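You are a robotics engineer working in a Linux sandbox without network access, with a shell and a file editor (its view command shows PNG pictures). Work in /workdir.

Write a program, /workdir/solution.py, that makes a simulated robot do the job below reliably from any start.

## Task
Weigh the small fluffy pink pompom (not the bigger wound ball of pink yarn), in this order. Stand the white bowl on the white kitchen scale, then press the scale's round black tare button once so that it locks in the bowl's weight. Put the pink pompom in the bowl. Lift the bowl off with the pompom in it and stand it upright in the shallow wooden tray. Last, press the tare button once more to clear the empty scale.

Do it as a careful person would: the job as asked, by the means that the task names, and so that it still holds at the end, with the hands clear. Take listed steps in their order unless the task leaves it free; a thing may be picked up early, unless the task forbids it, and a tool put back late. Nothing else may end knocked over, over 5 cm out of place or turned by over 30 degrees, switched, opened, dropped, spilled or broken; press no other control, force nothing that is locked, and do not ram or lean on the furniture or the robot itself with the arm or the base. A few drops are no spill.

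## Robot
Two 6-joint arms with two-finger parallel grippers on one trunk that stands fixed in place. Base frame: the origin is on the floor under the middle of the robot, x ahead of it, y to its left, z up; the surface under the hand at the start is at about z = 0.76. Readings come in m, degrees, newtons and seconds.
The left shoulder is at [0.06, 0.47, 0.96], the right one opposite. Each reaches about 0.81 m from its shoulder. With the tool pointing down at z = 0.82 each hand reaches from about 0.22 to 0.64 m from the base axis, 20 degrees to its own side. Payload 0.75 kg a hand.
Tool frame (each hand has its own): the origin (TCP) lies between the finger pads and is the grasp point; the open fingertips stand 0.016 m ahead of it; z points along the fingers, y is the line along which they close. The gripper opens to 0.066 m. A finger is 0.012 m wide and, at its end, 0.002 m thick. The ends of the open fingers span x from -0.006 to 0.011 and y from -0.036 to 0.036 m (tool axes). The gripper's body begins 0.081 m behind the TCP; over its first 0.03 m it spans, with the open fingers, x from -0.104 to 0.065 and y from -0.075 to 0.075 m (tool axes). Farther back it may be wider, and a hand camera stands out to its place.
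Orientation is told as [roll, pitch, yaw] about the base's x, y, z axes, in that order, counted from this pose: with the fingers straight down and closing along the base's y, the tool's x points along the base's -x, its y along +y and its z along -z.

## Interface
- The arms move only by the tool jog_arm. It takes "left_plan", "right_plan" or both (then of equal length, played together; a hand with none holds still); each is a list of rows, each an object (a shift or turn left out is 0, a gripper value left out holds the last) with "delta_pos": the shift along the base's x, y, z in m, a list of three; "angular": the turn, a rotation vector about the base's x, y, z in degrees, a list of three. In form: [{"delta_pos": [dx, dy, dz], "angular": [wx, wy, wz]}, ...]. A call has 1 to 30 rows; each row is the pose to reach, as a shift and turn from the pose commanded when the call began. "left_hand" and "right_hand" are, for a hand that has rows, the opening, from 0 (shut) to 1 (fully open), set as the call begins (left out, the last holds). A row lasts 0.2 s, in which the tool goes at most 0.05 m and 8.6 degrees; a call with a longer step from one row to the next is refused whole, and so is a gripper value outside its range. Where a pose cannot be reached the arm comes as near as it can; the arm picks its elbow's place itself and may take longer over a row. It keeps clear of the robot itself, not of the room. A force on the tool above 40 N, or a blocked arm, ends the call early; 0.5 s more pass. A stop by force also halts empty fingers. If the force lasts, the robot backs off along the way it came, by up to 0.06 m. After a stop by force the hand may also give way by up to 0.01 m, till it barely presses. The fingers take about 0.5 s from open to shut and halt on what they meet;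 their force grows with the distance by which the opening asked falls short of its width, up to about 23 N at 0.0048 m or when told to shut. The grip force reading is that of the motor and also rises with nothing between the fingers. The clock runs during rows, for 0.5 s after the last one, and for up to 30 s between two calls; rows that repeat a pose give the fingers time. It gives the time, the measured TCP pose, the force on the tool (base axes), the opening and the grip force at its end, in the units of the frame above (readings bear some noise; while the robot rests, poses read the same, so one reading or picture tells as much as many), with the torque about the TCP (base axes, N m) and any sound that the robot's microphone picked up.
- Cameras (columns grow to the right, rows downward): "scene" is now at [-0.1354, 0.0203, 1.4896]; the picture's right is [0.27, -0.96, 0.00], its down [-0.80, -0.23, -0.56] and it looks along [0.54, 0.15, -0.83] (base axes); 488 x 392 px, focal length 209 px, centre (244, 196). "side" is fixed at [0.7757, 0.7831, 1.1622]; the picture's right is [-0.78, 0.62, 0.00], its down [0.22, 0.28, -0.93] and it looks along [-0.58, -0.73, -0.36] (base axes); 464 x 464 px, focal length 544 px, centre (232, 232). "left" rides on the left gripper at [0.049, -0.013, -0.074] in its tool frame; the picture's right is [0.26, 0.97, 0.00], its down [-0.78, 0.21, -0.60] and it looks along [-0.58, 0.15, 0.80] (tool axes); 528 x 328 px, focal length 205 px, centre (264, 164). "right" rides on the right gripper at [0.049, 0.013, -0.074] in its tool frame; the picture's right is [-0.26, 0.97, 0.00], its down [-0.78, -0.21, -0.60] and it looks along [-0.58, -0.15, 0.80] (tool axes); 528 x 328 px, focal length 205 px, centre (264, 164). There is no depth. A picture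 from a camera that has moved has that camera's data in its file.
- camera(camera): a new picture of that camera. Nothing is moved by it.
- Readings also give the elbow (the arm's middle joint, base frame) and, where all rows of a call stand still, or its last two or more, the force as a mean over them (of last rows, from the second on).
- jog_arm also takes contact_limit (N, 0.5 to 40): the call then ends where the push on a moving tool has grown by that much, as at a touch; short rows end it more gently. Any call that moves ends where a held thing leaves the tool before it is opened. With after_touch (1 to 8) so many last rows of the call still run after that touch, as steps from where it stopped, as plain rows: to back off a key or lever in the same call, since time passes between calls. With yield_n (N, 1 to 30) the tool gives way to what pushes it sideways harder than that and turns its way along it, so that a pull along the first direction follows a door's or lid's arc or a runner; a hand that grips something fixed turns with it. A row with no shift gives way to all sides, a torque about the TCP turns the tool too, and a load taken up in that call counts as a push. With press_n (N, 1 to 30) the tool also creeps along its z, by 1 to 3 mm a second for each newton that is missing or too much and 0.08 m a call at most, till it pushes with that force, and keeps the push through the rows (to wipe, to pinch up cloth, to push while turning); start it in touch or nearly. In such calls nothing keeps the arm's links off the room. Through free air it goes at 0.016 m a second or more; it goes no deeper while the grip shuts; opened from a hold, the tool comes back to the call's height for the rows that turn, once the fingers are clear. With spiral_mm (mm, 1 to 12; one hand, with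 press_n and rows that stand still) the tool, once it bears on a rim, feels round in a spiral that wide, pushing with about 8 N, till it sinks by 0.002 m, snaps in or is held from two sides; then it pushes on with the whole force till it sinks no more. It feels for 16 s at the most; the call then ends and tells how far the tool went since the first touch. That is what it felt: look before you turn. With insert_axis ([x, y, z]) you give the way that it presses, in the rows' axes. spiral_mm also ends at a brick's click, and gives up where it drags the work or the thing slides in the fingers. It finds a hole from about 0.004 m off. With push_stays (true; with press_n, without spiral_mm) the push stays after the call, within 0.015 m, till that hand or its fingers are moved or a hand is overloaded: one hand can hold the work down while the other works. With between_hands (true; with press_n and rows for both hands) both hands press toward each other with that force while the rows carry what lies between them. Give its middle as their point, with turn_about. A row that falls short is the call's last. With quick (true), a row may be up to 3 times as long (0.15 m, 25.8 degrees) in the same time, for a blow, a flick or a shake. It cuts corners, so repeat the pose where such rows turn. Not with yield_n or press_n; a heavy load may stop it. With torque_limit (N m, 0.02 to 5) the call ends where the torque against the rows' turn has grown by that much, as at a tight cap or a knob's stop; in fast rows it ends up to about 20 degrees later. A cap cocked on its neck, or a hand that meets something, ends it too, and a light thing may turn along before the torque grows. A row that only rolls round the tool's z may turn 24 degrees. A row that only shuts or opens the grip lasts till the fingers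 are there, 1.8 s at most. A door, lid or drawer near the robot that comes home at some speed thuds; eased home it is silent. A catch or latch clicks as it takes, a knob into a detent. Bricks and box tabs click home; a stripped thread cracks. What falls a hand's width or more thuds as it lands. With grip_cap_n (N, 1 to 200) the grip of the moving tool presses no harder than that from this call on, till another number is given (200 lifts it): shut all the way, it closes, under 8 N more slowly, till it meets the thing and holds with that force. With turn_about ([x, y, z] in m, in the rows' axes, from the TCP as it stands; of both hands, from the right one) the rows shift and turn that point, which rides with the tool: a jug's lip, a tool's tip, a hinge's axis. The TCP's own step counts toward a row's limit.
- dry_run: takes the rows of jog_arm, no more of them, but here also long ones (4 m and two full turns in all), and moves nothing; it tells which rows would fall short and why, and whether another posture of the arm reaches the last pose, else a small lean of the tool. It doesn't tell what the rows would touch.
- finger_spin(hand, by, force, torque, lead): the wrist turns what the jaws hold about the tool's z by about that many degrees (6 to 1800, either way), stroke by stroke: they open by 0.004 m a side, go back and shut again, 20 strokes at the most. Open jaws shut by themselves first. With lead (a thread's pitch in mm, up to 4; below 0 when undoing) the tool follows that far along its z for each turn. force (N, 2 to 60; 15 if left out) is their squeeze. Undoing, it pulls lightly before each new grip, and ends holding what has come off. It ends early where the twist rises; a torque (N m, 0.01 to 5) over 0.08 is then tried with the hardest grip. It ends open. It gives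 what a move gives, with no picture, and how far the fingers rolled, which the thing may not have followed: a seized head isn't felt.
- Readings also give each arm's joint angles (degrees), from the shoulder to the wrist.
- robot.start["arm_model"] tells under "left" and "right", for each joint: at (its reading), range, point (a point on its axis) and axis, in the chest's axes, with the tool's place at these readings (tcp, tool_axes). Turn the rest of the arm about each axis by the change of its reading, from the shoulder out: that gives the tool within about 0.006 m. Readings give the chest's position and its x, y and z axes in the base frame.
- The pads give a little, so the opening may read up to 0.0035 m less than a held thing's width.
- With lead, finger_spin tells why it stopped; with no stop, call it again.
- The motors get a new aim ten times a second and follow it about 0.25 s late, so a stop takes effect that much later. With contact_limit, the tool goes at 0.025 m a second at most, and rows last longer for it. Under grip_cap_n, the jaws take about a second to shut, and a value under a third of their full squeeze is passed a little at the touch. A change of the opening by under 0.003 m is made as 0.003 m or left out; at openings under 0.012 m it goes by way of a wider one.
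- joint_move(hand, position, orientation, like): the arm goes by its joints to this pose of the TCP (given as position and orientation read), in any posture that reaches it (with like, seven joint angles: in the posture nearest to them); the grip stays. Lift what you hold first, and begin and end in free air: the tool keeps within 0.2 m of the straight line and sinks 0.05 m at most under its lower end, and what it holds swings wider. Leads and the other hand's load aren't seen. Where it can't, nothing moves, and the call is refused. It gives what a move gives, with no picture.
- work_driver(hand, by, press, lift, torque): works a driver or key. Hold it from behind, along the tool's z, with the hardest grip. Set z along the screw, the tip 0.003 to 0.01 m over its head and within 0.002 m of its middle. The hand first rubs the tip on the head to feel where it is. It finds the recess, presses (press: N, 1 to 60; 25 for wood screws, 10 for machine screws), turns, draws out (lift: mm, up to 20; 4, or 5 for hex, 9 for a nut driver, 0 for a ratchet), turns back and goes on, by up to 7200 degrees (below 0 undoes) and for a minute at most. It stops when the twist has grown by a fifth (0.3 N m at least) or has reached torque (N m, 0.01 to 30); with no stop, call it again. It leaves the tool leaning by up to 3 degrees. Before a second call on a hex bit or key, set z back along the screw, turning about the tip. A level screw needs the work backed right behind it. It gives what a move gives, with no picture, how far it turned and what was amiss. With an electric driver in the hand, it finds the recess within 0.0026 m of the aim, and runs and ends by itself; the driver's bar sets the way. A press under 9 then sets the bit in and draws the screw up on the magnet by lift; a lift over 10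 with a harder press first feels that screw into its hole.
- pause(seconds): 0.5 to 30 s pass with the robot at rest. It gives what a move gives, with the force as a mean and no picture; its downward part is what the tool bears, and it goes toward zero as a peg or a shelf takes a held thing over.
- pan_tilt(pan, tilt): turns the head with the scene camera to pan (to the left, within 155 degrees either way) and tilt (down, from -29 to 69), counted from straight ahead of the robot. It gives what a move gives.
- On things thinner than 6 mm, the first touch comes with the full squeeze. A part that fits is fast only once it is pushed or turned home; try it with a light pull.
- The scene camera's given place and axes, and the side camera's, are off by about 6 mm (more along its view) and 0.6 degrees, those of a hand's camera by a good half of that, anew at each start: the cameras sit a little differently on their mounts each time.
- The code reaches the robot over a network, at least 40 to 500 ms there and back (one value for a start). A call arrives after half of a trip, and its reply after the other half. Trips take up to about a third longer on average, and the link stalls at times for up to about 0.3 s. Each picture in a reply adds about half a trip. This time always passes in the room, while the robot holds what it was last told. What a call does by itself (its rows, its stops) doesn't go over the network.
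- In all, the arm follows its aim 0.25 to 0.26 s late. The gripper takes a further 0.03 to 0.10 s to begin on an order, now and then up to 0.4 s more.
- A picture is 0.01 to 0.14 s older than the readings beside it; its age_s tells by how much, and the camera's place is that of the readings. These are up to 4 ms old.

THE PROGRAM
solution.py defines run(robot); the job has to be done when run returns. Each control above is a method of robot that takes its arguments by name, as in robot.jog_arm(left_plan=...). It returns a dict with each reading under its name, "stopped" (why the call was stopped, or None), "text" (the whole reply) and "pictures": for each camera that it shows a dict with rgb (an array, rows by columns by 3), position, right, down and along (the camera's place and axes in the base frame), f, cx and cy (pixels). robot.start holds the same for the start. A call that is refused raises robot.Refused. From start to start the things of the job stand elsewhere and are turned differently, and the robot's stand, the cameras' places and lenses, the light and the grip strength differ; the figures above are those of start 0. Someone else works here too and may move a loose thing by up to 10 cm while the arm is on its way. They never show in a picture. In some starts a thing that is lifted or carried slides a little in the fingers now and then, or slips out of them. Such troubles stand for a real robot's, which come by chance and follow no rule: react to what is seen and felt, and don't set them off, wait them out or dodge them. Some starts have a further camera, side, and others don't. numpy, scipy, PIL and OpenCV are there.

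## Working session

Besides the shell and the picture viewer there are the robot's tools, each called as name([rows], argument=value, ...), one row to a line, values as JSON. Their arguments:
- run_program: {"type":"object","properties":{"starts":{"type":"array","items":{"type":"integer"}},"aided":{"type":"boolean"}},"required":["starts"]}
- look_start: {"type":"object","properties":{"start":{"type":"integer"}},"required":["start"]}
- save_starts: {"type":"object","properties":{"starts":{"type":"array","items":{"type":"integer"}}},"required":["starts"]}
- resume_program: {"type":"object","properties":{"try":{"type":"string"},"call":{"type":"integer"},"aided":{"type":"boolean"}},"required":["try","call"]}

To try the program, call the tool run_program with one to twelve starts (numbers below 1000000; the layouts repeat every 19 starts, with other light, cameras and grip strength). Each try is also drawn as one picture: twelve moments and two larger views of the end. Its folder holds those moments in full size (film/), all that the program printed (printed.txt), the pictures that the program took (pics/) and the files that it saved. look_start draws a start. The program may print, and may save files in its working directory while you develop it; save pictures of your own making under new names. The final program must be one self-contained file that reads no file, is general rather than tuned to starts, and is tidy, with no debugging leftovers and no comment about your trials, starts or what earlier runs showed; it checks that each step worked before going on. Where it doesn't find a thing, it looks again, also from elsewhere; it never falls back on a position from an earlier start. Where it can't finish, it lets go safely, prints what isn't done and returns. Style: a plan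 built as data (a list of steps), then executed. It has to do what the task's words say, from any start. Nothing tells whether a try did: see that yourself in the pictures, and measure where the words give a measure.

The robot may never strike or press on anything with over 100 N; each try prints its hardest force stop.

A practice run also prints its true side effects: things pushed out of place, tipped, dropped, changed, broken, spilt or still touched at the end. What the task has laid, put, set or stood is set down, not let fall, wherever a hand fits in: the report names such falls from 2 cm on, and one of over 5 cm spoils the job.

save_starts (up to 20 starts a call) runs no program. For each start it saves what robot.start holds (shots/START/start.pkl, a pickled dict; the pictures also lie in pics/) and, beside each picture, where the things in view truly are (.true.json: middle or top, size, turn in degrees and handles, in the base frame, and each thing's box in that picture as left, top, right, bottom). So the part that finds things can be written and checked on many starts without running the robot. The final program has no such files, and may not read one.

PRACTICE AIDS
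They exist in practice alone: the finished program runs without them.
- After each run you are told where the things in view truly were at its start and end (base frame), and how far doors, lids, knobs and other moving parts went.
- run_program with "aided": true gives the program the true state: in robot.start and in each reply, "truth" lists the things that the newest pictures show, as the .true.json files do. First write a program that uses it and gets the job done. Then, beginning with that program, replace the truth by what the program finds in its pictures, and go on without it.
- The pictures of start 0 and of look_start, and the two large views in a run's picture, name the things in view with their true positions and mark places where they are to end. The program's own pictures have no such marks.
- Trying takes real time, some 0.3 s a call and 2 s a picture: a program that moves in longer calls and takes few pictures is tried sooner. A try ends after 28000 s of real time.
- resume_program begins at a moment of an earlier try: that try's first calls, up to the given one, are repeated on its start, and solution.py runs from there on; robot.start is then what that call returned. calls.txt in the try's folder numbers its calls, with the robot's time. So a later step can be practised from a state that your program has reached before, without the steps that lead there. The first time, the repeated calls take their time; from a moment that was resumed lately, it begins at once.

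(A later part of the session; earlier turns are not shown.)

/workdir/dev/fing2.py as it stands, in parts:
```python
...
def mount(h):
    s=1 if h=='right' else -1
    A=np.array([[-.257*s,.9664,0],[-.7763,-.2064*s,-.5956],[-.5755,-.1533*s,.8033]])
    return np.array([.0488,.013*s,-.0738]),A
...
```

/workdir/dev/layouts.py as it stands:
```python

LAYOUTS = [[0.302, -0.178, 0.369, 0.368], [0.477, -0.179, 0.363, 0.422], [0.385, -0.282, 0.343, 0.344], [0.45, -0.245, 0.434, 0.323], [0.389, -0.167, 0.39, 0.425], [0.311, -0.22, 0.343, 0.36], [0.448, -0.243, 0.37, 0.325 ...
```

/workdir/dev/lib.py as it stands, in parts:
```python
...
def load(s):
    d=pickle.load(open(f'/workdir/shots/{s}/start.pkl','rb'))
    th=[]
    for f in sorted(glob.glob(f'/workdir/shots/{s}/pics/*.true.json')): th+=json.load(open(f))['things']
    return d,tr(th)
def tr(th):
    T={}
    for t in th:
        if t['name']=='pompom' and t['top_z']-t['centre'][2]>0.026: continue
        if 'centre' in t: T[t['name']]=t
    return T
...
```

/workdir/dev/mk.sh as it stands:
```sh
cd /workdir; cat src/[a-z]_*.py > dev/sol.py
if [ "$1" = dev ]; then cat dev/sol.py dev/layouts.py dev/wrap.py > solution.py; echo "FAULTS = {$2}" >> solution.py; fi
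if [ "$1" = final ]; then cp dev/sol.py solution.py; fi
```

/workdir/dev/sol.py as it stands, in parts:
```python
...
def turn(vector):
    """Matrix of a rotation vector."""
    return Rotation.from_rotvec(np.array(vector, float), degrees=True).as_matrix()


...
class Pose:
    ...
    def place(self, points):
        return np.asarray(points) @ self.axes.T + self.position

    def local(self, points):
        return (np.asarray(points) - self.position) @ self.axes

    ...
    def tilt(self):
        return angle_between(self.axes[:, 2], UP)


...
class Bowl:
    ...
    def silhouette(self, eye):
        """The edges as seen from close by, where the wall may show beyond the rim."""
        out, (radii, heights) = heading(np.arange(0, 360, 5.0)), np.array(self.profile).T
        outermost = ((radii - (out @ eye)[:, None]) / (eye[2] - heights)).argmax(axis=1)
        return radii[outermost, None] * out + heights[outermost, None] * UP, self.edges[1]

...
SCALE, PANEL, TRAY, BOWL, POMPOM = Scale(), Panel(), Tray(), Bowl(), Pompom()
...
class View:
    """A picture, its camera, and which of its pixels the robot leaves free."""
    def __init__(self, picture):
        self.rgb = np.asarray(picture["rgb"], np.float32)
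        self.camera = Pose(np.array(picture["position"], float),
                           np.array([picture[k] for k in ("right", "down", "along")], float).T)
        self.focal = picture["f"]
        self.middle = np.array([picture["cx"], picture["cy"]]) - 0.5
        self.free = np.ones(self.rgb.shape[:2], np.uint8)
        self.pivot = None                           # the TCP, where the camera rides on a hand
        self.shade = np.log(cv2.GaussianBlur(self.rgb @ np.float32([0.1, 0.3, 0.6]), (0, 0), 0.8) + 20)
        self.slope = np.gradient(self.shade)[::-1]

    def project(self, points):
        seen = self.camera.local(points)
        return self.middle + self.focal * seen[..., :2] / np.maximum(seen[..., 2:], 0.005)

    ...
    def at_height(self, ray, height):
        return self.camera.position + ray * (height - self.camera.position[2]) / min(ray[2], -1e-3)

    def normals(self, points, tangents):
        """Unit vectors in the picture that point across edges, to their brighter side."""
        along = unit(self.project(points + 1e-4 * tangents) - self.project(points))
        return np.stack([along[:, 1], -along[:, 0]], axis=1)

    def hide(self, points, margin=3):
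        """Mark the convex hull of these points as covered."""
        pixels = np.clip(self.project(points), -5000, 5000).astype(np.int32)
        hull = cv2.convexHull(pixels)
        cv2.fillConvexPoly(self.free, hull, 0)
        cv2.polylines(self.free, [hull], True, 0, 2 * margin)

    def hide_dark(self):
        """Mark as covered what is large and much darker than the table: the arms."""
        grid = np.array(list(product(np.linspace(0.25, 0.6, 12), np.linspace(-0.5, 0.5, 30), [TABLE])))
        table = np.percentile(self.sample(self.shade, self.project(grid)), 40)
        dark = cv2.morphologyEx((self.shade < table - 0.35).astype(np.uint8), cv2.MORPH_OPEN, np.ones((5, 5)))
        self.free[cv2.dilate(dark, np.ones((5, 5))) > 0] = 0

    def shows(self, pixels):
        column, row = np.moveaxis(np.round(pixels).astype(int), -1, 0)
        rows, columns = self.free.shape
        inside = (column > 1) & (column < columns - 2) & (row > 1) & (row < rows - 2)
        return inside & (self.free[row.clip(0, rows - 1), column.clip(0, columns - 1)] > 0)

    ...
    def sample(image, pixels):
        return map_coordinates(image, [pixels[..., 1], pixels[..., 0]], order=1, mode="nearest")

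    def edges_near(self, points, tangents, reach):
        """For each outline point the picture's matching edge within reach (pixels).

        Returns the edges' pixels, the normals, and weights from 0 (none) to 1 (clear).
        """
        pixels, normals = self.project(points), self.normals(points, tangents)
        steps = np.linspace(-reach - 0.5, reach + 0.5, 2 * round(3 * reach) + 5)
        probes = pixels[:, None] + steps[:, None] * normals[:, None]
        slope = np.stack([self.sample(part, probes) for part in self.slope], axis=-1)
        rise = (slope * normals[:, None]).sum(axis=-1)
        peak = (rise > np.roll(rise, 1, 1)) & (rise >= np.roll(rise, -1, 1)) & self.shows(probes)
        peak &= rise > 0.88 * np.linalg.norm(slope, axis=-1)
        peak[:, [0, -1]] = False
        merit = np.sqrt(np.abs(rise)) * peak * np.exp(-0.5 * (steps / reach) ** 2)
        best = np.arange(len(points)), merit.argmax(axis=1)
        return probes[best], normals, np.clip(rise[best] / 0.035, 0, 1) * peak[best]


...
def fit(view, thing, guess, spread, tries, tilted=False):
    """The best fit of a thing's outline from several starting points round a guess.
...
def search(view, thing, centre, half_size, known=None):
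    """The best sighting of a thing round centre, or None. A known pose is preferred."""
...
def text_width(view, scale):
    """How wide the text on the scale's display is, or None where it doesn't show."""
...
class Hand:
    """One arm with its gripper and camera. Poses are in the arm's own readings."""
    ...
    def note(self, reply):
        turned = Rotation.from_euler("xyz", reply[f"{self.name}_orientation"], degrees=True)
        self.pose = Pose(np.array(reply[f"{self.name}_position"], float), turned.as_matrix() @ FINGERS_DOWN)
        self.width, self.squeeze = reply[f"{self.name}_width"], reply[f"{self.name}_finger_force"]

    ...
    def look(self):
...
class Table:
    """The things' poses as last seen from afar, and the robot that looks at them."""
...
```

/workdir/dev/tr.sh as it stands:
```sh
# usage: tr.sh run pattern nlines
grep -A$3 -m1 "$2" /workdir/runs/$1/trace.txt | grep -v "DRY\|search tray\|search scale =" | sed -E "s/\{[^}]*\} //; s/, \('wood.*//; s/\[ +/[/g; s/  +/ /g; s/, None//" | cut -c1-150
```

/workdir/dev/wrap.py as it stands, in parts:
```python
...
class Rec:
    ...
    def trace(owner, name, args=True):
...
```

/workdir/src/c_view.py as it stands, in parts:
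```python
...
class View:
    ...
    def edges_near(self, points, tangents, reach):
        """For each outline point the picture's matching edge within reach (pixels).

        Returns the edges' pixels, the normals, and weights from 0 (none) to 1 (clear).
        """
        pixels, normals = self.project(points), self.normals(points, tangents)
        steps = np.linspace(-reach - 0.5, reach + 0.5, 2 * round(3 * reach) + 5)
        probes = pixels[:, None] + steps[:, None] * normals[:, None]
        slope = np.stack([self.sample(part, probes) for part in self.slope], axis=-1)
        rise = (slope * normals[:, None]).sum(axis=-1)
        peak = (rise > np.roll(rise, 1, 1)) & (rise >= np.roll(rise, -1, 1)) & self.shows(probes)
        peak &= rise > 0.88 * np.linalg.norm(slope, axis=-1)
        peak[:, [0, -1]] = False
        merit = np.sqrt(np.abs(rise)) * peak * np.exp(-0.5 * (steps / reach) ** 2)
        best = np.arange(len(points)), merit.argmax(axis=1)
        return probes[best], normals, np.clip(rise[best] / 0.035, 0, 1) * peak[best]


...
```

```bash
cd /workdir && bash dev/tr.sh 013_start10 "FAULT" 110 | grep -v "^ choose\|seated" | cut -c1-140 | head -100
```

```text
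 ## FAULT
69 t86 l d [17 -125 -5] [-15 -13 0] -> [0.4434, 0.0211, 0.9064] F [-13.1, 15.0, 0.2] w 0.0101 5 ('B', [0.455, 0.002, 0.812], 0) 
70 t88 l d [0 0 0] [0 0 0] -> [0.443, 0.0207, 0.9064] F [6.2, -7.4, 2.1] w 0.0392 0 
71 t92 l d [0 0 0] [0 0 0] -> [0.4432, 0.0208, 0.9076] F [-3.5, 4.7, -1.2] w 0.0 4 
 !! SETBACK the pompom has left the fingers
72 t95 l d [-143 399 142] [9 20 44] -> [0.3066, 0.4137, 1.0554] F [10.9, -2.8, 4.1] w 0.0661 0 
74 PIC scene [('cere', [0.455, 0.002, 0.812], 0), ('pomp', [0.431, 0.007, 0.808])
 search bowl = S([0.4547 -0.0016 0.7879] yaw-1 tilt0 slant[-0. -0.] s0.89 v1.00)
 search pompom = S([0.4676 0.003 0.76 ] yaw0 tilt0 slant[0. 0.] s0.72 v1.00)
77 t101 l d [117 -385 -104] [-8 -11 -29] -> [0.4197, 0.0351, 0.9475] F [-14.5, 19.2, -4.9] w 0.051 0 
78 t102 l d [4 -6 4] [0 0 -1] -> [0.4248, 0.0286, 0.9515] F [-16.3, 19.6, -5.0] w 0.051 0 
79 PIC left [('cere', [0.455, 0.002, 0.812], 0), ('pomp', [0.431, 0.007, 0.808])
 search pompom = S([0.4333 0.0046 0.786 ] yaw0 tilt0 slant[0. 0.] s0.98 v1.00)
80 t102 l d [-13 3 0] [0 0 0] -> [0.4133, 0.0301, 0.9385] F [15.0, -19.1, 3.6] w 0.051 0 
81 t103 l d [-2 1 13] [-1 -1 0] -> [0.4104, 0.0302, 0.9489] F [17.0, -20.3, 3.7] w 0.051 0 
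82 t104 l d [14 -14 -75] [0 0 0] -> [0.4221, 0.0166, 0.8975] F [2.8, -5.0, 5.8] w 0.051 0 
83 t105 l d [2 -1 -23] [2 1 0] -> [0.4215, 0.0191, 0.8677] F [-14.6, 18.5, -1.6] w 0.051 0 
84 t106 l d [3 -3 7] [0 0 0] -> [0.4251, 0.0148, 0.8738] F [-15.4, 19.7, -1.9] w 0.051 0 
85 PIC left [('cere', [0.455, 0.002, 0.812], 0), ('pomp', [0.431, 0.007, 0.808])
 search pompom = S([0.432 0.005 0.786] yaw0 tilt0 slant[0. 0.] s0.98 v1.00)
86 t109 l d [7 -9 -58] [0 0 0] -> [0.4316, 0.0066, 0.8153] F [-11.4, 15.8, 3.3] w 0.051 0 
87 PIC left [('cere', [0.455, 0.002, 0.812], 0), ('pomp', [0.431, 0.007, 0.808])
 search pompom = S([0.4312 0.0053 0.786 ] yaw0 tilt0 slant[0. 0.] s0.99 v1.00)
88 t114 l d [0 0 0] [0 0 0] -> [0.4323, 0.0041, 0.8151] F [-0.5, 0.0, 3.0] w 0.0101 5 ('B', [0.455, 0.002, 0.812], 0) 
89 t115 l d [-13 17 87] [0 0 0] -> [0.4203, 0.0184, 0.8842] F [15.1, -19.1, -1.6] w 0.0098 5 ('B', [0.455, 0.002, 0.812], 0) 
90 t116 l d [-1 3 18] [-1 -1 0] -> [0.4192, 0.0212, 0.9028] F [15.9, -19.4, -1.0] w 0.0098 4 ('B', [0.455, 0.002, 0.812], 0) 
91 t117 l d [18 -5 0] [2 -3 -15] -> [0.4352, 0.0176, 0.9207] F [-17.4, 19.7, -2.9] w 0.0098 5 ('B', [0.455, 0.002, 0.812], 0) 
92 t118 l d [2 -2 -18] [2 0 0] -> [0.4386, 0.0166, 0.9036] F [-16.2, 20.5, -3.6] w 0.0098 4 ('B', [0.455, 0.002, 0.812], 0) 
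93 PIC left [('cere', [0.455, 0.002, 0.812], 0), ('pomp', [0.438, 0.02, 0.895])
 search bowl = S([0.4575 -0.0013 0.7795] yaw-1 tilt0 slant[0. 1.] s0.94 v0.51)
94 t120 l d [12 -8 -33] [0 0 0] -> [0.4471, 0.01, 0.8694] F [-17.4, 19.6, -2.0] w 0.0098 5 ('B', [0.455, 0.002, 0.812], 0) 
95 t121 l d [3 -2 1] [-1 0 0] -> [0.4508, 0.0074, 0.87] F [-8.6, 9.7, 1.0] w 0.0098 4 ('B', [0.455, 0.002, 0.812], 0) 
96 PIC left [('cere', [0.455, 0.002, 0.812], 0), ('pomp', [0.45, 0.011, 0.862])
 search bowl = S([0.4557 -0.0011 0.7787] yaw-1 tilt0 slant[-0. -0.] s1.00 v0.40)
97 t123 l d [5 -8 -50] [0 -1 0] -> [0.459, -0.0003, 0.8243] F [5.4, -4.7, 4.5] w 0.0098 4 ('B', [0.455, 0.002, 0.812], 0) 
98 t124 l d [-3 -1 -4] [1 0 0] -> [0.4561, 0.0004, 0.8173] F [-12.5, 16.3, 1.6] w 0.0098 4 ('B', [0.455, 0.002, 0.812], 0) 
 lower left = 0.0038
99 t126 l d [0 0 0] [0 0 0] -> [0.4552, 0.0006, 0.8154] F [6.8, -8.9, 0.2] w 0.0498 0 
100 t128 l d [-18 21 111] [0 0 0] -> [0.4364, 0.0211, 0.9033] F [-2.1, 3.5, -8.5] w 0.0498 0 
101 t131 l d [-136 399 147] [5 11 45] -> [0.3042, 0.4141, 1.0777] F [10.9, -3.8, 5.7] w 0.0658 0 
103 PIC scene [('cere', [0.455, 0.002, 0.812], 0), ('pomp', [0.453, 0.006, 0.807])
 search bowl = S([0.4541 -0.0015 0.7882] yaw-1 tilt0 slant[-0. -0.] s0.90 v1.00)
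 search pompom = S([0.4836 0.0016 0.76 ] yaw0 tilt0 slant[0. 0.] s0.85 v1.00)
 attempt = None
105 PIC scene [('cere', [0.455, 0.002, 0.812], 0), ('pomp', [0.453, 0.006, 0.807])
 search bowl = S([0.4542 -0.0015 0.7879] yaw-2 tilt0 slant[0. -0.] s0.90 v1.00)
 search pompom = S([0.4836 0.0016 0.76 ] yaw0 tilt0 slant[0. 0.] s0.85 v1.00)
108 t138 l d [125 -315 -145] [-19 -1 18] -> [0.4242, 0.1077, 0.9303] F [-11.7, 11.7, -0.5] w 0.0459 0 
109 t138 l d [5 -9 3] [-1 0 0] -> [0.4297, 0.0975, 0.9332] F [-8.7, 9.7, 1.4] w 0.0459 0 
110 PIC left [('cere', [0.455, 0.002, 0.812], 0), ('pomp', [0.453, 0.006, 0.807])
 search bowl = S([4.593e-01 2.000e-04 7.791e-01] yaw-2 tilt0 slant[0. 0.] s0.97 v0.53)
111 t140 l d [1 -14 -51] [0 0 0] -> [0.4324, 0.0821, 0.8838] F [-7.2, 7.5, 2.8] w 0.0459 0 
112 PIC left [('cere', [0.455, 0.002, 0.812], 0), ('pomp', [0.453, 0.006, 0.807])
 search bowl = S([4.576e-01 -4.000e-04 7.784e-01] yaw-2 tilt0 slant[1. 0.] s0.97 v0.44)
113 t142 l d [3 -17 -53] [1 0 0] -> [0.4327, 0.0676, 0.8282] F [-12.0, 12.8, 3.5] w 0.0459 0 
114 PIC left [('cere', [0.455, 0.002, 0.812], 0), ('pomp', [0.453, 0.006, 0.807])
 search bowl = S([4.585e-01 3.000e-04 7.774e-01] yaw-2 tilt0 slant[-0. 1.] s0.91 v0.31)
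115 t145 l d [0 0 0] [0 0 0] -> [0.4336, 0.0662, 0.8291] F [-9.5, 10.9, 3.2] w 0.009 33 ('B', [0.455, 0.001, 0.813], 1) 
116 t146 l d [0 0 37] [0 0 0] -> [0.4293, 0.0703, 0.8389] F [-0.5, 1.0, -12.4] w 0.0087 33 ('B', [0.449, 0.007, 0.816], 7) 
117 t147 l d [4 -4 27] [-2 -2 0] -> [0.4347, 0.0645, 0.8636] F [-0.9, 1.6, -13.1] w 0.009 33 ('B', [0.456, 0.001, 0.842], 5) 
118 PIC left [('cere', [0.456, 0.001, 0.842], 5), ('pomp', [0.454, 0.006, 0.838])
 droop left = 0.0026
119 t149 l d [-12 31 5] [0 0 -1] -> [0.4237, 0.0902, 0.8802] F [15.2, -15.0, -5.5] w 0.0185 33 ('B', [0.439, 0.044, 0.825], 32) 
120 PIC left [('cere', [0.439, 0.041, 0.829], 28), ('pomp', [0.44, 0.02, 0.814])
 !! SETBACK the bowl hangs loose in the fingers
121 t151 l d [0 0 0] [0 0 0] -> [0.4231, 0.0918, 0.879] F [13.1, -12.9, -6.1] w 0.009 33 ('B', [0.441, 0.027, 0.856], 6) 
122 t152 l d [0 -1 8] [0 0 0] -> [0.4212, 0.0935, 0.8802] F [-1.1, 0.7, -13.2] w 0.009 33 ('B', [0.439, 0.029, 0.856], 7) 
123 t153 l d [2 -2 7] [-1 -1 0] -> [0.4247, 0.0905, 0.8875] F [-0.5, 0.5, -12.8] w 0.009 33 ('B', [0.442, 0.025, 0.864], 6) 
124 t158 l d [0 0 0] [0 0 0] -> [0.4283, 0.0875, 0.8494] F [2.7, -2.8, 3.2] w 0.009 33 ('B', [0.447, 0.022, 0.83], 3) 
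 lower left = 0.0305
125 t160 l d [0 0 0] [0 0 0] -> [0.4282, 0.0877, 0.8491] F [0.1, 0.6, 0.5] w 0.0462 0 
126 t161 l d [-11 27 75] [0 0 0] -> [0.418, 0.112, 0.912] F [13.0, -11.8, -2.9] w 0.0462 0 
127 t164 l d [-118 308 138] [20 4 -18] -> [0.3036, 0.4173, 1.0649] F [10.0, -2.9, 4.4] w 0.0661 0 
129 PIC scene [('cere', [0.445, 0.026, 0.812], 0), ('pomp', [0.437, 0.017, 0.807])
 search bowl = S([0.4622 0.0279 0.7648] yaw-0 tilt0 slant[0. -0.] s0.72 v1.00)
 search pompom = S([0.4676 0.0142 0.76 ] yaw0 tilt0 slant[0. 0.] s0.85 v1.00)
132 t169 l d [108 -291 -132] [-17 -3 21] -> [0.4054, 0.1356, 0.9336] F [-11.3, 10.4, -0.8] w 0.0459 0 
133 t170 l d [6 -10 -1] [-2 0 0] -> [0.4118, 0.1244, 0.9316] F [-11.0, 11.4, -0.8] w 0.0459 0 
134 PIC left [('cere', [0.445, 0.026, 0.812], 0), ('pomp', [0.437, 0.017, 0.807])
 search bowl = S([0.4498 0.0261 0.7776] yaw-0 tilt0 slant[-0. 1.] s1.00 v0.51)
135 t171 l d [6 -16 -51] [0 0 0] -> [0.4181, 0.1077, 0.8799] F [-11.7, 11.9, 1.0] w 0.0459 0 
136 PIC left [('cere', [0.445, 0.026, 0.812], 0), ('pomp', [0.437, 0.017, 0.807])
 search bowl = S([0.4495 0.0253 0.7746] yaw-0 tilt0 slant[-1. 0.] s1.00 v0.44)
137 t174 l d [6 -17 -54] [-1 0 0] -> [0.4233, 0.0914, 0.8256] F [-11.1, 11.3, 3.1] w 0.0459 0 
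```

```bash
cd /workdir && python3 - <<'EOF'
import sys; sys.path.insert(0,'dev')
import cv2,numpy as np
d='runs/013_start9/pics/'
a=[cv2.imread(d+n) for n in ('045_right.png','061_right.png')]
s=cv2.imread(d+'040_scene.png')[110:250,170:380]; s=cv2.resize(s,None,fx=4,fy=4,interpolation=cv2.INTER_CUBIC)
top=np.hstack(a); s=np.hstack([s,np.zeros((s.shape[0],top.shape[1]-s.shape[1],3),np.uint8)])
cv2.imwrite('/tmp/v.png',np.vstack([top,s]))
EOF
```

```text
(no output)
```

View /tmp/v.png

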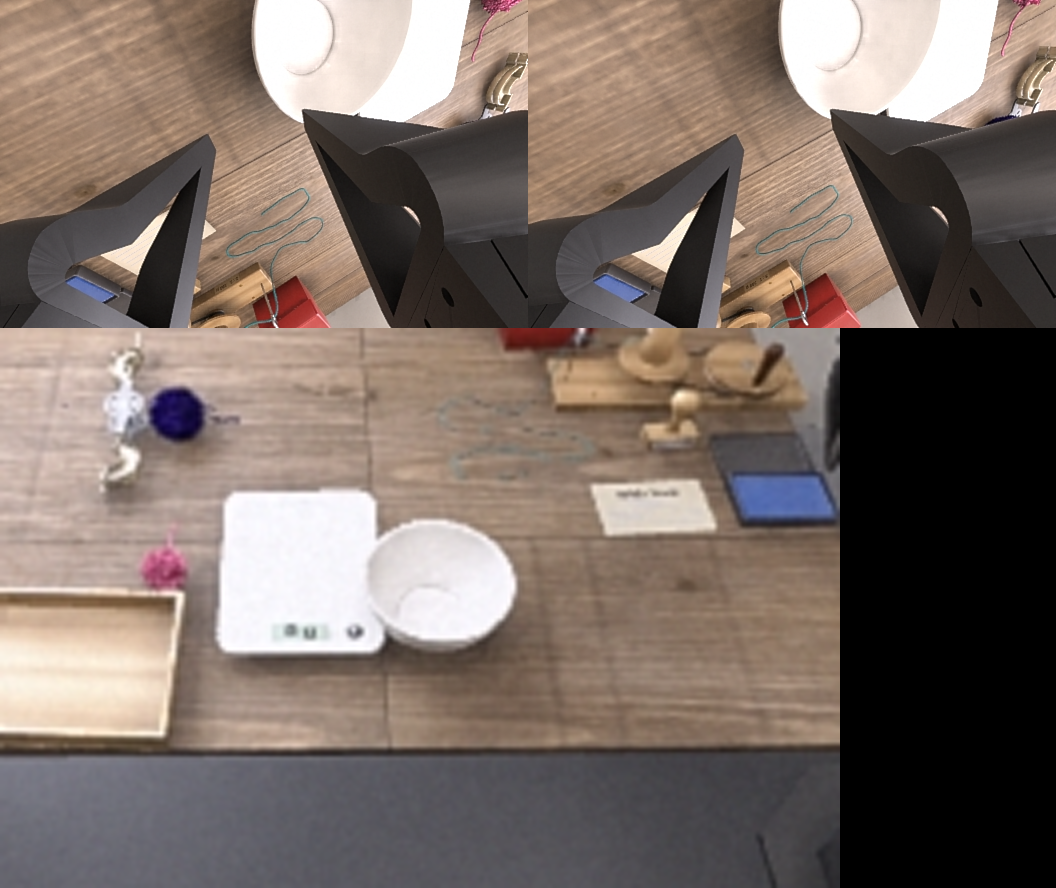

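```bash
cd /workdir && cat > dev/mkset.py <<'EOF'
# collects every picture on which the bowl was searched, with the hand state and the truth
import sys,glob,pickle,re,numpy as np
sys.path.insert(0,'/workdir/dev')
import sol as S
from lib import tr
out=[]
for d in sorted(glob.glob('/workdir/runs/0*')):
    if d.split('/')[-1]<'008': continue
    try: start,log=pickle.load(open(d+'/rec.pkl','rb'))
    except Exception: continue
    T=open(d+'/trace.txt').read().split('\n')
    follow={}
    for i,l in enumerate(T):
        m=re.match(r'(\d+) PIC',l)
        if m:
            f=[]
            for x in T[i+1:]:
                if not x.startswith(' '): break
                f.append(x.strip())
            follow[int(m[1])]=f
    class Fake:
        pass
    R=Fake(); R.start=start
    hands={n:S.Hand(R,n) for n in ('left','right')}
    TT=dict(tr(start.get('truth',[])))
    for i,(n,kw,r) in enumerate(log,1):
        TT.update(tr(r.get('truth',[])))
        if n=='jog_arm':
            h='left' if 'left_plan' in kw else 'right'; hands[h].note(r)
            if 'grip_cap_n' in kw: hands[h].load=(S.BOWL if kw['grip_cap_n']>50 else S.POMPOM) if kw[h+'_hand']==0 else None
            if r[h+'_width']<0.002: hands[h].load=None
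        if n!='camera' or 'cereal bowl' not in TT: continue
        c=kw['camera']; f=follow.get(i,[])
        rec=dict(run=d.split('/')[-1],call=i,cam=c,pic=r['pictures'][c],truth=dict(TT),follow=f,carried=any(h.load is S.BOWL for h in hands.values()))
        if c!='scene':
            h=hands[c]; rec.update(mount=(h.mount.position,h.mount.axes),err=h.camera_error,width=h.width,load=h.load and h.load.name)
        out.append(rec)
pickle.dump(out,open('/workdir/dev/set.pkl','wb'))
import collections
print(collections.Counter((r['cam']=='scene',(r['follow'] or [''])[0].split('=')[0]) for r in out))
EOF
bash dev/mk.sh; nproc; time python3 dev/mkset.py; ls -la dev/set.pkl
```

```text
2
Counter({(True, 'search bowl '): 332, (False, 'search bowl '): 293, (False, "search scale's button "): 174, (False, 'search pompom '): 115, (False, 'hold_on_bowl right '): 43, (False, 'hold_on_bowl left '): 34, (False, 'droop left '): 33, (False, 'droop right '): 31, (False, '!! SETBACK the bowl hangs loose in the fingers'): 1})
-rw-r--r-- 1 agent agent 570407724 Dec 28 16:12 dev/set.pkl
real	0m6.045s
user	0m4.413s
sys	0m1.703s
```

```bash
cd /workdir && cat > dev/ev.py <<'EOF'
import sys,pickle,re,numpy as np,cv2,importlib
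sys.path.insert(0,'/workdir/dev')
SET=pickle.load(open('/workdir/dev/set.pkl','rb'))
def view_of(S,r):
    if r['cam']=='scene': return S.View(r['pic'])
    h=S.Hand.__new__(S.Hand); h.name=r['cam']; h.mount=S.Pose(*r['mount']); h.camera_error=r['err']; h.width=r['width']
    h.load={'pompom':S.POMPOM,'bowl':S.BOWL,None:None}[r['load']]
    class R:
        def camera(s,camera): return {'pictures':{camera:r['pic']}}
    h.robot=R(); v=h.look(); v.hand=h; return v
def traced(r,name='search bowl ='):
    for l in r['follow']:
        if l.startswith(name):
            m=re.search(r'S\(\[(.*?)\] yaw(\S+) tilt(\S+) .* s([\d.]+) v([\d.]+)',l)
            return None if not m else (np.array(m[1].split(),float),float(m[2]),float(m[3]),float(m[4]),float(m[5]))
def drawn(S,v,sightings,thing,k=1):
    im=cv2.resize(v.rgb.astype(np.uint8)[...,::-1],None,fx=k,fy=k,interpolation=cv2.INTER_CUBIC).copy()
    for s,col in sightings:
        if s is None: continue
        pts=S.BOWL.silhouette(s.apparent.local(v.camera.position))[0] if thing is S.BOWL and v.pivot is not None else thing.edges[0]
        for p in (v.project(s.apparent.place(pts))+0.5)*k: cv2.circle(im,(int(np.clip(p[0],-99,9999)),int(np.clip(p[1],-99,9999))),1,col,-1)
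    return im
EOF
python3 - <<'EOF'
import sys; sys.path.insert(0,'/workdir/dev')
from ev import *
import sol as S
for scene in (True,False):
    rows=[]
    for r in SET:
        t=traced(r)
        if (r['cam']=='scene')!=scene or not t or t[3]<0.8 or r['carried']: continue
        v=view_of(S,r); pose=S.Pose(t[0])
        s=S.fit(v,S.BOWL,pose,(0.005,0.003,1,3 if not scene else .1),1)
        pts,tan=S.BOWL.silhouette(s.apparent.local(v.camera.position)) if not scene else S.BOWL.edges
        P=s.apparent.place(pts); px=v.project(P); n=v.normals(P,tan@s.apparent.axes.T); ok=v.shows(px)
        inn=v.sample(v.shade,px+2.5*n)[ok]; out=v.sample(v.shade,px-2.5*n)[ok]
        fr=v.shade[v.free>0]
        rows.append([np.percentile(inn,10),np.median(inn),np.percentile(out,20),np.percentile(out,95),np.median(fr),np.percentile(fr,99)])
    R=np.array(rows); print('scene' if scene else 'hand',len(R))
    for name,x in (('in10-top',R[:,0]-R[:,5]),('inmed-top',R[:,1]-R[:,5]),('table-top',R[:,2]-R[:,5]),('out95-top',R[:,3]-R[:,5]),('in10-table',R[:,0]-R[:,2]),('top',R[:,5])):
        print('  ',name,np.round(np.percentile(x,[0,5,50,95,100]),2))
EOF
```

```text
scene 239
   in10-top [-0.7  -0.43 -0.19 -0.02  0.03]
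   inmed-top [-0.27 -0.21 -0.08  0.06  0.09]
   table-top [-1.15 -0.98 -0.68 -0.53 -0.49]
   out95-top [-0.83 -0.62 -0.09  0.11  0.23]
   in10-table [0.21 0.28 0.51 0.82 0.96]
   top [5.08 5.16 5.44 5.56 5.61]
hand 263
   in10-top [-1.16 -0.84 -0.24 -0.03  0.  ]
   inmed-top [-0.94 -0.53 -0.09  0.02  0.04]
   table-top [-2.06 -1.48 -0.86 -0.63 -0.51]
   out95-top [-0.85 -0.7  -0.16  0.    0.14]
   in10-table [-0.09  0.32  0.65  1.03  1.43]
   top [5.16 5.28 5.46 5.61 5.62]
```

```bash
cd /workdir && cp dev/sol.py dev/sol_old.py && python3 - <<'EOF'
def sub(path, old, new):
    s = open(path).read()
    assert s.count(old) == 1, (path, old, s.count(old))
    open(path, 'w').write(s.replace(old, new))
sub('src/c_view.py', """        self.slope = np.gradient(self.shade)[::-1]
""", """        self.slope = np.gradient(self.shade)[::-1]
        self.pale = np.float32(cv2.erode(self.shade, np.ones((5, 5))) > np.percentile(self.shade, 99) - 0.35)
""")
sub('src/c_view.py', """        Returns the edges' pixels, the normals, and weights from 0 (none) to 1 (clear).
""", """        Between two white things either side may be the brighter one. Returns the
        edges' pixels, the normals, and weights from 0 (none) to 1 (clear).
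""")
sub('src/c_view.py', """        rise = (slope * normals[:, None]).sum(axis=-1)
""", """        rise = (slope * normals[:, None]).sum(axis=-1)
        rise = np.where(self.sample(self.pale, probes) > 0.5, np.abs(rise), rise)
""")
EOF
bash dev/mk.sh; cat > dev/e_bowl.py <<'EOF'
import sys; sys.path.insert(0,'/workdir/dev')
from ev import *
from multiprocessing import Pool
cv2.setNumThreads(1)
S=importlib.import_module(sys.argv[1]); mode=sys.argv[2]
def one(i):
    r=SET[i]; v=view_of(S,r); rng=np.random.default_rng(i); T=r['truth']; b=T['cereal bowl']
    true=np.array(b['centre'])-[0,0,0.034]
    if mode=='hand':
        t=traced(r); g=(t[0] if t and t[3]>0.75 else true+[0.008,-0.005,0])+rng.normal(size=3)*[0.008,0.008,0.003]
        s=S.search(v,S.BOWL,g,(0.06,0.06),S.Pose(g))
    elif mode=='panel':
        t=traced(r,"search scale's button =")
        g=S.Pose(t[0]+rng.normal(size=3)*[0.008,0.008,0.003],S.turn((t[1]+rng.normal()*2)*S.UP)); s=S.search(v,S.PANEL,g.position,(0.06,0.06),g)
        return i,[s and (s.pose.place(S.SCALE.button),s.pose.tilt,s.score,s.visible,S.text_width(v,s.apparent))]
    else:
        if r['carried']:
            v.hide_dark(); g=true+[0.008,-0.005,0]; s=S.search(v,S.BOWL,g,(0.04,0.04),S.Pose(g))
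        else:
            res=[]
            for th in (S.BOWL,S.SCALE,S.TRAY):
                s=S.search(v,th,S.Table.middle,S.Table.half_size,None)
                if s:
                    v.hide(s.apparent.place(th.hull),margin=1)
                    name={'bowl':'cereal bowl','scale':'kitchen scale','tray':'wooden tray'}[th.name]
                    top=v.at_height(s.pose.place(th.height*S.UP)-v.camera.position,T[name]['centre'][2]+th.height/2)
                res.append(s and (top-T[name]['centre'],s.pose.tilt,s.score,s.visible))
            return i,res
        return i,[s and (v.at_height(s.pose.place(0.068*S.UP)-v.camera.position,true[2]+0.068)-true,s.pose.tilt,s.score,s.visible)]
    return i,[s and (s.pose.position,s.pose.tilt,s.score,s.visible)]
def want(r):
    f=(r['follow'] or [''])[0]
    if mode=='hand': return r['cam']!='scene' and f.startswith('search bowl')
    if mode=='panel': return f.startswith("search scale's") and 'None' not in f
    return r['cam']=='scene'
ids=[i for i,r in enumerate(SET) if want(r)]
with Pool(2) as p: res=dict(p.map(one,ids,chunksize=8))
pickle.dump(res,open(f'/tmp/res_{sys.argv[1]}_{mode}.pkl','wb'))
EOF
export OMP_NUM_THREADS=1 OPENBLAS_NUM_THREADS=1; time python3 dev/e_bowl.py sol_old hand; time python3 dev/e_bowl.py sol hand
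```

```text
real	0m43.862s
user	1m23.486s
sys	0m0.360s

real	0m45.276s
user	1m27.864s
sys	0m0.349s
```

```bash
cd /workdir && cat > dev/cmp.py <<'EOF'
import sys; sys.path.insert(0,'/workdir/dev')
from ev import *
a,b,mode=sys.argv[1:4]
A=pickle.load(open(f'/tmp/res_{a}_{mode}.pkl','rb')); B=pickle.load(open(f'/tmp/res_{b}_{mode}.pkl','rb'))
f=lambda s: None if s is None else '%s t%.0f s%.2f v%.2f %s'%(np.round(s[0]*1000).astype(int),s[1],s[2],s[3],s[4:] or '')
for k in range(3):
    ids=[i for i in A if len(A[i])>k]
    if not ids: break
    for X in (A,B): print('scores',np.round(np.percentile([X[i][k][2] if X[i][k] else 0 for i in ids],[0,2,5,25,50]),2))
    D=[np.linalg.norm(A[i][k][0]-B[i][k][0]) for i in ids if A[i][k] and B[i][k]]; print('diff mm',np.round(np.percentile(D,[50,90,98,100])*1000,1))
    for i in ids:
        x,y=A[i][k],B[i][k]
        if x is None or y is None or np.linalg.norm(x[0]-y[0])>float(sys.argv[4]) or y[2]<0.66 or x[4:]!=y[4:] and abs((x[4] or 0)-(y[4] or 0))>0.003:
            r=SET[i]; print(i,r['run'],r['call'],'carried' if r['carried'] else '',f(x),'|',f(y),'| true',np.round((np.array(r['truth']['cereal bowl']['centre'])-[0,0,0.034])*1000).astype(int),r['truth']['cereal bowl']['tilt'])
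EOF
python3 dev/cmp.py sol_old sol hand 0.003
```

```text
scores [0.   0.67 0.72 0.89 0.95]
scores [0.58 0.81 0.85 0.94 0.98]
diff mm [ 0.5  4.4  9.4 33.7]
17 008_start0 75  [459  56 778] t0 s0.98 v0.29  | [462  59 779] t0 s0.99 v0.32  | true [457  55 778] 0
51 008_start11 89  [466   7 782] t0 s1.00 v0.43  | [464   4 779] t0 s1.00 v0.43  | true [458   2 778] 0
78 008_start2 69  [458   7 779] t0 s0.97 v0.42  | [459  10 777] t0 s1.00 v0.44  | true [455   7 778] 0
109 009_start10 74  [460  -5 780] t0 s0.83 v0.47  | [459  -9 780] t0 s0.91 v0.49  | true [458  -1 778] 0
113 009_start10 89  [462  -3 780] t0 s0.97 v0.50  | [456  -8 777] t0 s0.97 v0.51  | true [458  -1 778] 0
114 009_start10 92  [461  -3 778] t0 s0.97 v0.46  | [459  -6 775] t0 s0.97 v0.43  | true [458  -1 778] 0
125 009_start12 9  [ 422 -185  757] t0 s0.82 v0.46  | [ 421 -183  755] t0 s1.00 v0.46  | true [ 437 -184  760] 0
126 009_start12 14  [ 429 -182  759] t0 s0.81 v0.43  | [ 428 -181  756] t0 s1.00 v0.43  | true [ 437 -184  760] 0
158 009_start13 15  [ 355 -184  761] t0 s0.90 v0.28  | [ 362 -181  758] t0 s0.90 v0.28  | true [ 355 -185  760] 0
175 009_start13 86  [472  49 776] t0 s1.00 v0.56  | [469  44 779] t0 s0.97 v0.54  | true [467  49 778] 0
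177 009_start13 91  [470  48 774] t0 s0.98 v0.32  | [474  48 773] t0 s0.81 v0.31  | true [467  49 778] 0
188 009_start15 16  None | [ 409 -179  759] t0 s0.81 v0.46  | true [ 422 -184  760] 0
190 009_start15 25  [ 411 -183  760] t0 s0.80 v0.47  | [ 409 -180  761] t0 s0.97 v0.47  | true [ 422 -184  760] 0
206 009_start15 93  [462  12 781] t0 s0.79 v0.61  | [462   8 780] t0 s0.91 v0.61  | true [456   0 778] 0
207 009_start15 96  [461   8 783] t0 s0.87 v0.43  | [461   5 784] t0 s0.86 v0.43  | true [456   0 778] 0
210 009_start15 109  [466   9 783] t0 s0.84 v0.54  | [458   3 783] t0 s1.00 v0.54  | true [456   0 778] 0
211 009_start15 115  [470  10 781] t0 s0.92 v0.44  | [468   7 779] t0 s0.93 v0.42  | true [456   0 778] 0
224 009_start17 10  [ 376 -204  759] t0 s0.63 v0.33  | [ 377 -209  761] t0 s1.00 v0.32  | true [ 371 -209  760] 0
225 009_start17 14  [ 377 -208  759] t0 s0.74 v0.36  | [ 378 -210  762] t0 s1.00 v0.35  | true [ 371 -209  760] 0
226 009_start17 16  [ 382 -212  758] t0 s1.00 v0.26  | [ 381 -209  761] t0 s0.86 v0.25  | true [ 371 -209  760] 0
241 009_start17 74  [461   2 778] t0 s0.80 v0.46  | [461  -2 778] t0 s0.91 v0.46  | true [458  -1 778] 0
289 009_start20 13  [ 482 -185  767] t0 s0.94 v0.39  | [ 481 -184  764] t0 s0.97 v0.40  | true [ 477 -179  760] 0
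368 009_start24 79  [460   4 778] t0 s0.94 v0.50  | [465   3 778] t0 s0.86 v0.51  | true [457   0 778] 0
374 009_start24 101  [461   4 777] t0 s0.87 v0.33  | [465   5 773] t0 s0.78 v0.32  | true [457   0 778] 0
402 009_start3 70  [458  -2 782] t0 s0.99 v0.36  | [462  -2 783] t0 s0.89 v0.39  | true [459   4 778] 0
432 009_start6 76  [456   0 776] t0 s1.00 v0.44  | [455  -2 777] t0 s0.91 v0.44  | true [459   7 778] 0
433 009_start6 79  [459   1 778] t0 s0.88 v0.36  | [462   2 779] t0 s0.83 v0.39  | true [459   7 778] 0
436 009_start6 92  [450   1 773] t0 s0.94 v0.54  | [446  -2 771] t0 s1.00 v0.50  | true [459   7 778] 0
437 009_start6 96  [450   0 771] t0 s0.93 v0.44  | [455  -3 771] t0 s0.81 v0.44  | true [459   7 778] 0
438 009_start6 99  [436  -2 783] t0 s0.87 v0.21  | [442  -1 779] t0 s0.99 v0.22  | true [459   7 778] 0
521 010_start11 85  [474  13 775] t0 s0.97 v0.42  | [470   9 774] t0 s0.97 v0.40  | true [464   6 778] 0
568 010_start7 94  [458   4 776] t0 s0.95 v0.29  | [454   4 778] t0 s0.97 v0.31  | true [457   4 778] 0
629 012_start10 99  [411 -36 774] t0 s0.76 v0.47  | [414 -36 775] t0 s0.82 v0.47  | true [413 -40 778] 0
640 012_start10 147  [416   2 778] t0 s0.88 v0.43  | [413  -1 778] t0 s0.97 v0.44  | true [417   6 778] 0
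644 012_start10 164  [423   5 776] t0 s0.96 v0.54  | [418   1 774] t0 s1.00 v0.53  | true [417   6 778] 0
645 012_start10 168  [419   4 780] t0 s0.93 v0.42  | [416   1 780] t0 s0.95 v0.42  | true [417   6 778] 0
679 012_start2 111  [457  -3 779] t0 s0.83 v0.43  | [461  -6 780] t0 s0.85 v0.46  | true [455  -1 778] 0
714 012_start3 101  [456  -4 782] t0 s0.70 v0.43  | [456  -6 780] t0 s0.86 v0.43  | true [454  -2 778] 0
745 012_start6 75  [449  -8 777] t0 s0.99 v0.42  | [450 -11 778] t0 s0.97 v0.42  | true [452  -1 778] 0
749 012_start6 91  [443  -6 776] t0 s0.94 v0.51  | [436  -9 774] t0 s1.00 v0.51  | true [452   0 778] 0
750 012_start6 98  [444  -8 773] t0 s0.84 v0.46  | [440 -11 771] t0 s0.97 v0.43  | true [452   0 778] 0
758 012_start6 136  [334 296 768] t0 s0.75 v0.22  | [337 285 779] t11 s0.90 v0.25  | true [358 304 764] 0
786 012_start7 73  [454   1 778] t0 s0.95 v0.47  | [456   5 777] t0 s0.86 v0.47  | true [453   1 778] 0
787 012_start7 75  [453   1 779] t0 s0.89 v0.39  | [456   4 779] t0 s0.91 v0.40  | true [453   1 778] 0
792 012_start7 96  [448   0 782] t0 s0.95 v0.29  | [445   0 784] t0 s0.90 v0.26  | true [453   1 778] 0
865 013_start10 93  [457  -1 779] t0 s0.93 v0.50  | [456  -6 779] t0 s0.94 v0.51  | true [455   2 778] 0
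906 013_start14 89  [463  -6 781] t0 s0.95 v0.42  | [466  -5 781] t0 s0.86 v0.42  | true [462  -6 778] 0
911 013_start14 109  [469  -5 781] t0 s0.93 v0.32  | [461  -8 785] t0 s0.81 v0.29  | true [462  -5 778] 0
945 013_start3 97  [454  -5 782] t0 s0.82 v0.42  | [454  -8 782] t0 s0.93 v0.43  | true [454  -2 778] 0
987 013_start5 125  [472   5 774] t0 s0.96 v0.36  | [477   5 774] t0 s0.83 v0.36  | true [464  -1 778] 0
1001 013_start6 24  [ 417 -191  759] t0 s0.70 v0.39  | [ 416 -194  764] t0 s1.00 v0.38  | true [ 408 -193  760] 0
1015 013_start6 81  [454 -12 776] t0 s0.99 v0.40  | [454 -15 777] t0 s0.97 v0.40  | true [457  -5 778] 0
1019 013_start6 98  [448 -10 773] t0 s0.93 v0.54  | [443 -13 769] t0 s1.00 v0.51  | true [457  -5 778] 0
1020 013_start6 104  [450 -12 769] t0 s0.82 v0.46  | [445 -16 771] t0 s0.94 v0.44  | true [457  -5 778] 0
1021 013_start6 107  [450 -14 774] t0 s0.93 v0.26  | [445 -13 776] t0 s0.99 v0.25  | true [457  -5 778] 0
1025 013_start6 137  [391 260 765] t21 s0.94 v0.53  | [389 263 763] t18 s0.96 v0.54  | true [412 260 776] 27
1026 013_start6 142  [367 252 770] t0 s0.62 v0.22  | [380 266 770] t0 s0.64 v0.25  | true [412 260 776] 27
1046 013_start9 39  [ 393 -126  785] t30 s0.72 v0.40  | [ 376 -136  758] t0 s1.00 v0.44  | true [ 374 -136  760] 0
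1047 013_start9 45  [ 379 -131  779] t0 s0.71 v0.57  | [ 360 -148  761] t0 s0.58 v0.53  | true [ 374 -136  760] 0
1049 013_start9 53  None | [ 377 -136  757] t0 s0.96 v0.44  | true [ 374 -136  760] 0
1051 013_start9 61  [ 395 -131  788] t29 s0.73 v0.36  | [ 376 -135  761] t0 s0.95 v0.47  | true [ 374 -136  760] 0
1053 013_start9 69  None | [ 376 -136  757] t0 s0.97 v0.47  | true [ 374 -136  760] 0
1055 013_start9 77  None | [ 376 -137  756] t0 s0.88 v0.46  | true [ 374 -136  760] 0
```

```bash
cd /workdir && cat > dev/show.py <<'EOF'
import sys; sys.path.insert(0,'/workdir/dev')
from ev import *
mods=[importlib.import_module(m) for m in sys.argv[1].split(',')]
ims=[]
for i in map(int,sys.argv[2:]):
    r=SET[i]; true=np.array(r['truth']['cereal bowl']['centre'])-[0,0,0.034]; out=[]
    for S,col in zip(mods,((0,0,255),(0,200,0))):
        v=view_of(S,r); rng=np.random.default_rng(i); t=traced(r)
        g=(t[0] if t and t[3]>0.75 else true+[0.008,-0.005,0])+rng.normal(size=3)*[0.008,0.008,0.003]
        out.append((S.search(v,S.BOWL,g,(0.06,0.06),S.Pose(g)),col))
    im=drawn(S,v,out,S.BOWL,k=1.5)[:330]; cv2.putText(im,str(i),(5,20),0,0.7,(255,0,0),2); ims.append(im)
if len(ims)%2: ims.append(0*ims[0])
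cv2.imwrite('/tmp/v.png',np.vstack([np.hstack(ims[k:k+2]) for k in range(0,len(ims),2)]))
EOF
python3 dev/show.py sol_old,sol 113 210 749 911 1019 758
```

```text
(no output)
```

View /tmp/v.png

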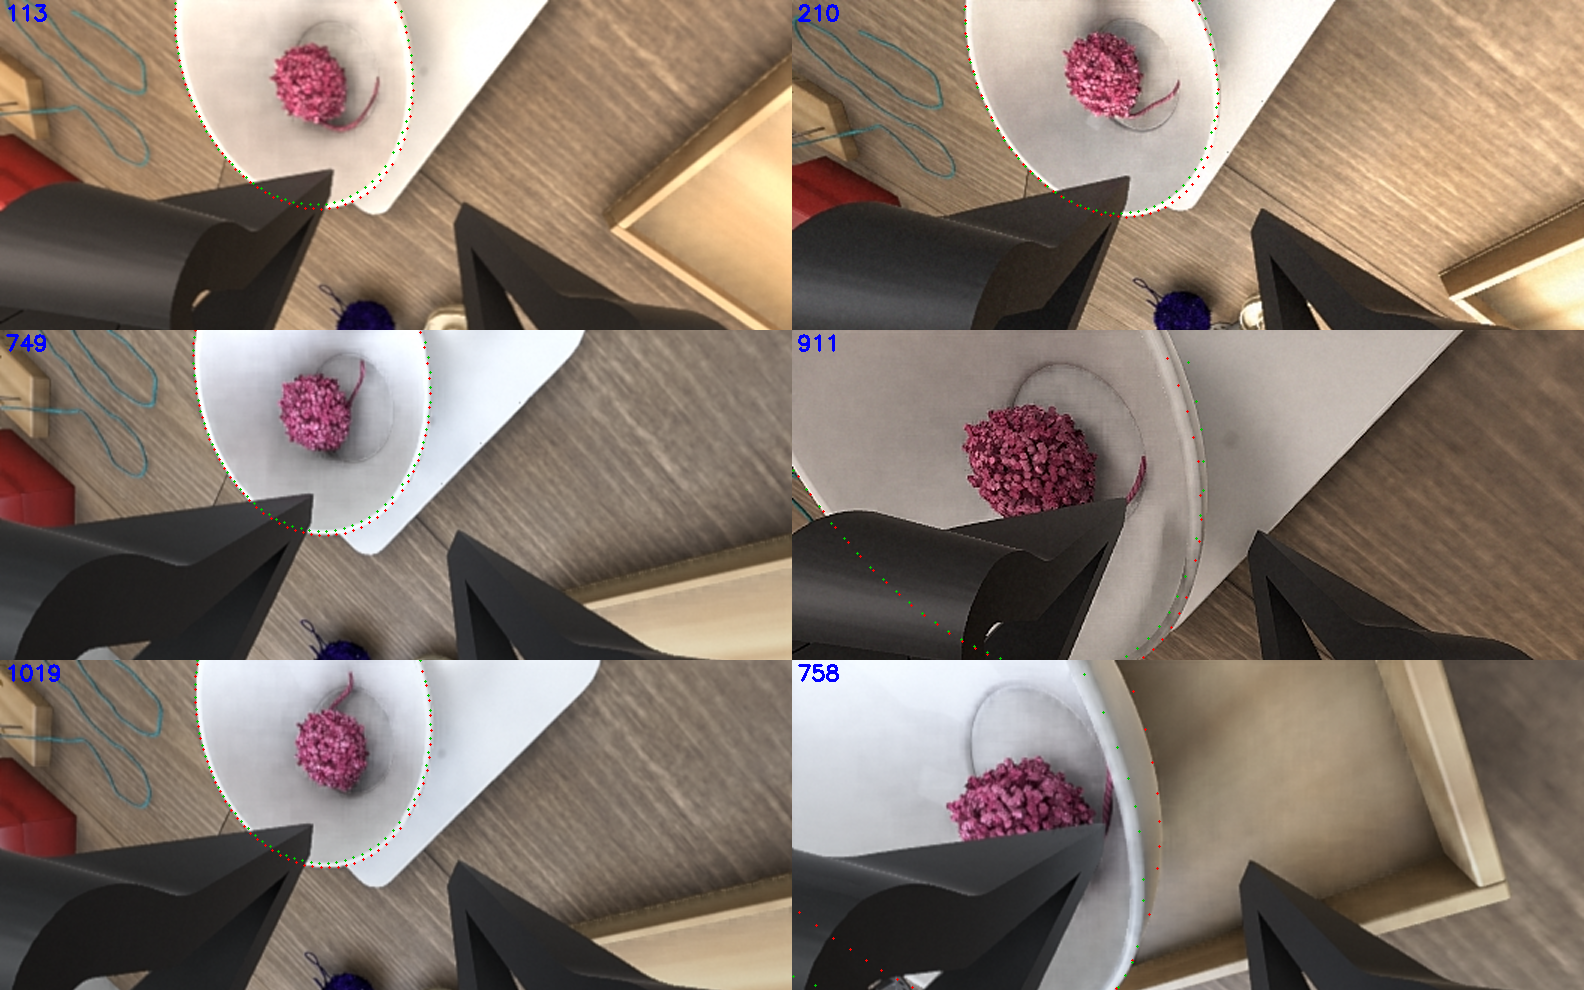

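```bash
cd /workdir && python3 - <<'EOF'
def sub(path, old, new):
    s = open(path).read()
    assert s.count(old) == 1, (path, old, s.count(old))
    open(path, 'w').write(s.replace(old, new))
sub('src/c_view.py', """        rise = np.where(self.sample(self.pale, probes) > 0.5, np.abs(rise), rise)
""", """        worth = np.where(rise > 0, 1.0, 0.5 * self.sample(self.pale, probes))
        rise = np.abs(rise)
""")
sub('src/c_view.py', """        merit = np.sqrt(np.abs(rise)) * peak * np.exp(-0.5 * (steps / reach) ** 2)
""", """        merit = np.sqrt(rise) * worth * peak * np.exp(-0.5 * (steps / reach) ** 2)
""")
sub('src/c_view.py', """np.clip(rise[best] / 0.035, 0, 1) * peak[best]""", """(np.minimum(rise / 0.035, 1) * worth * peak)[best]""")
sub('src/c_view.py', """        Between two white things either side may be the brighter one. Returns the
        edges' pixels, the normals, and weights from 0 (none) to 1 (clear).
""", """        Between two white things an edge of the wrong sense counts half. Returns the
        edges' pixels, the normals, and weights from 0 (none) to 1 (clear).
""")
EOF
bash dev/mk.sh; export OMP_NUM_THREADS=1 OPENBLAS_NUM_THREADS=1; python3 dev/e_bowl.py sol hand; python3 dev/cmp.py sol_old sol hand 0.003
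```

```text
scores [0.   0.67 0.72 0.89 0.95]
scores [0.57 0.74 0.76 0.9  0.96]
diff mm [ 0.2  1.5  6.9 33.2]
126 009_start12 14  [ 429 -182  759] t0 s0.81 v0.43  | [ 428 -181  756] t0 s0.90 v0.43  | true [ 437 -184  760] 0
158 009_start13 15  [ 355 -184  761] t0 s0.90 v0.28  | [ 362 -181  758] t0 s0.88 v0.28  | true [ 355 -185  760] 0
188 009_start15 16  None | [ 410 -179  760] t0 s0.63 v0.46  | true [ 422 -184  760] 0
224 009_start17 10  [ 376 -204  759] t0 s0.63 v0.33  | [ 377 -208  761] t0 s0.80 v0.32  | true [ 371 -209  760] 0
340 009_start21 94  [458   0 778] t0 s0.95 v0.28  | [461   2 775] t0 s0.95 v0.29  | true [457   2 778] 0
568 010_start7 94  [458   4 776] t0 s0.95 v0.29  | [455   4 777] t0 s0.81 v0.32  | true [457   4 778] 0
758 012_start6 136  [334 296 768] t0 s0.75 v0.22  | [336 285 780] t12 s0.96 v0.24  | true [358 304 764] 0
815 012_start8 52  [ 424 -172  765] t0 s0.83 v0.53  | [ 422 -170  764] t0 s0.83 v0.53  | true [ 412 -167  760] 0
951 013_start3 120  [452  -6 783] t0 s0.99 v0.25  | [455  -5 781] t0 s0.84 v0.28  | true [454  -1 778] 0
1001 013_start6 24  [ 417 -191  759] t0 s0.70 v0.39  | [ 416 -194  765] t0 s0.85 v0.38  | true [ 408 -193  760] 0
1026 013_start6 142  [367 252 770] t0 s0.62 v0.22  | [380 265 776] t19 s0.74 v0.36  | true [412 260 776] 27
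1046 013_start9 39  [ 393 -126  785] t30 s0.72 v0.40  | [ 376 -136  758] t0 s0.75 v0.44  | true [ 374 -136  760] 0
1047 013_start9 45  [ 379 -131  779] t0 s0.71 v0.57  | [ 361 -148  762] t0 s0.57 v0.54  | true [ 374 -136  760] 0
1049 013_start9 53  None | [ 377 -136  758] t0 s0.73 v0.44  | true [ 374 -136  760] 0
1051 013_start9 61  [ 395 -131  788] t29 s0.73 v0.36  | [ 376 -135  761] t0 s0.72 v0.46  | true [ 374 -136  760] 0
1053 013_start9 69  None | [ 376 -136  759] t0 s0.74 v0.47  | true [ 374 -136  760] 0
1055 013_start9 77  None | [ 376 -136  756] t0 s0.68 v0.46  | true [ 374 -136  760] 0
```

```bash
cd /workdir && python3 dev/show.py sol_old,sol 188 1047 1055 1026 158 1025
```

```text
(no output)
```

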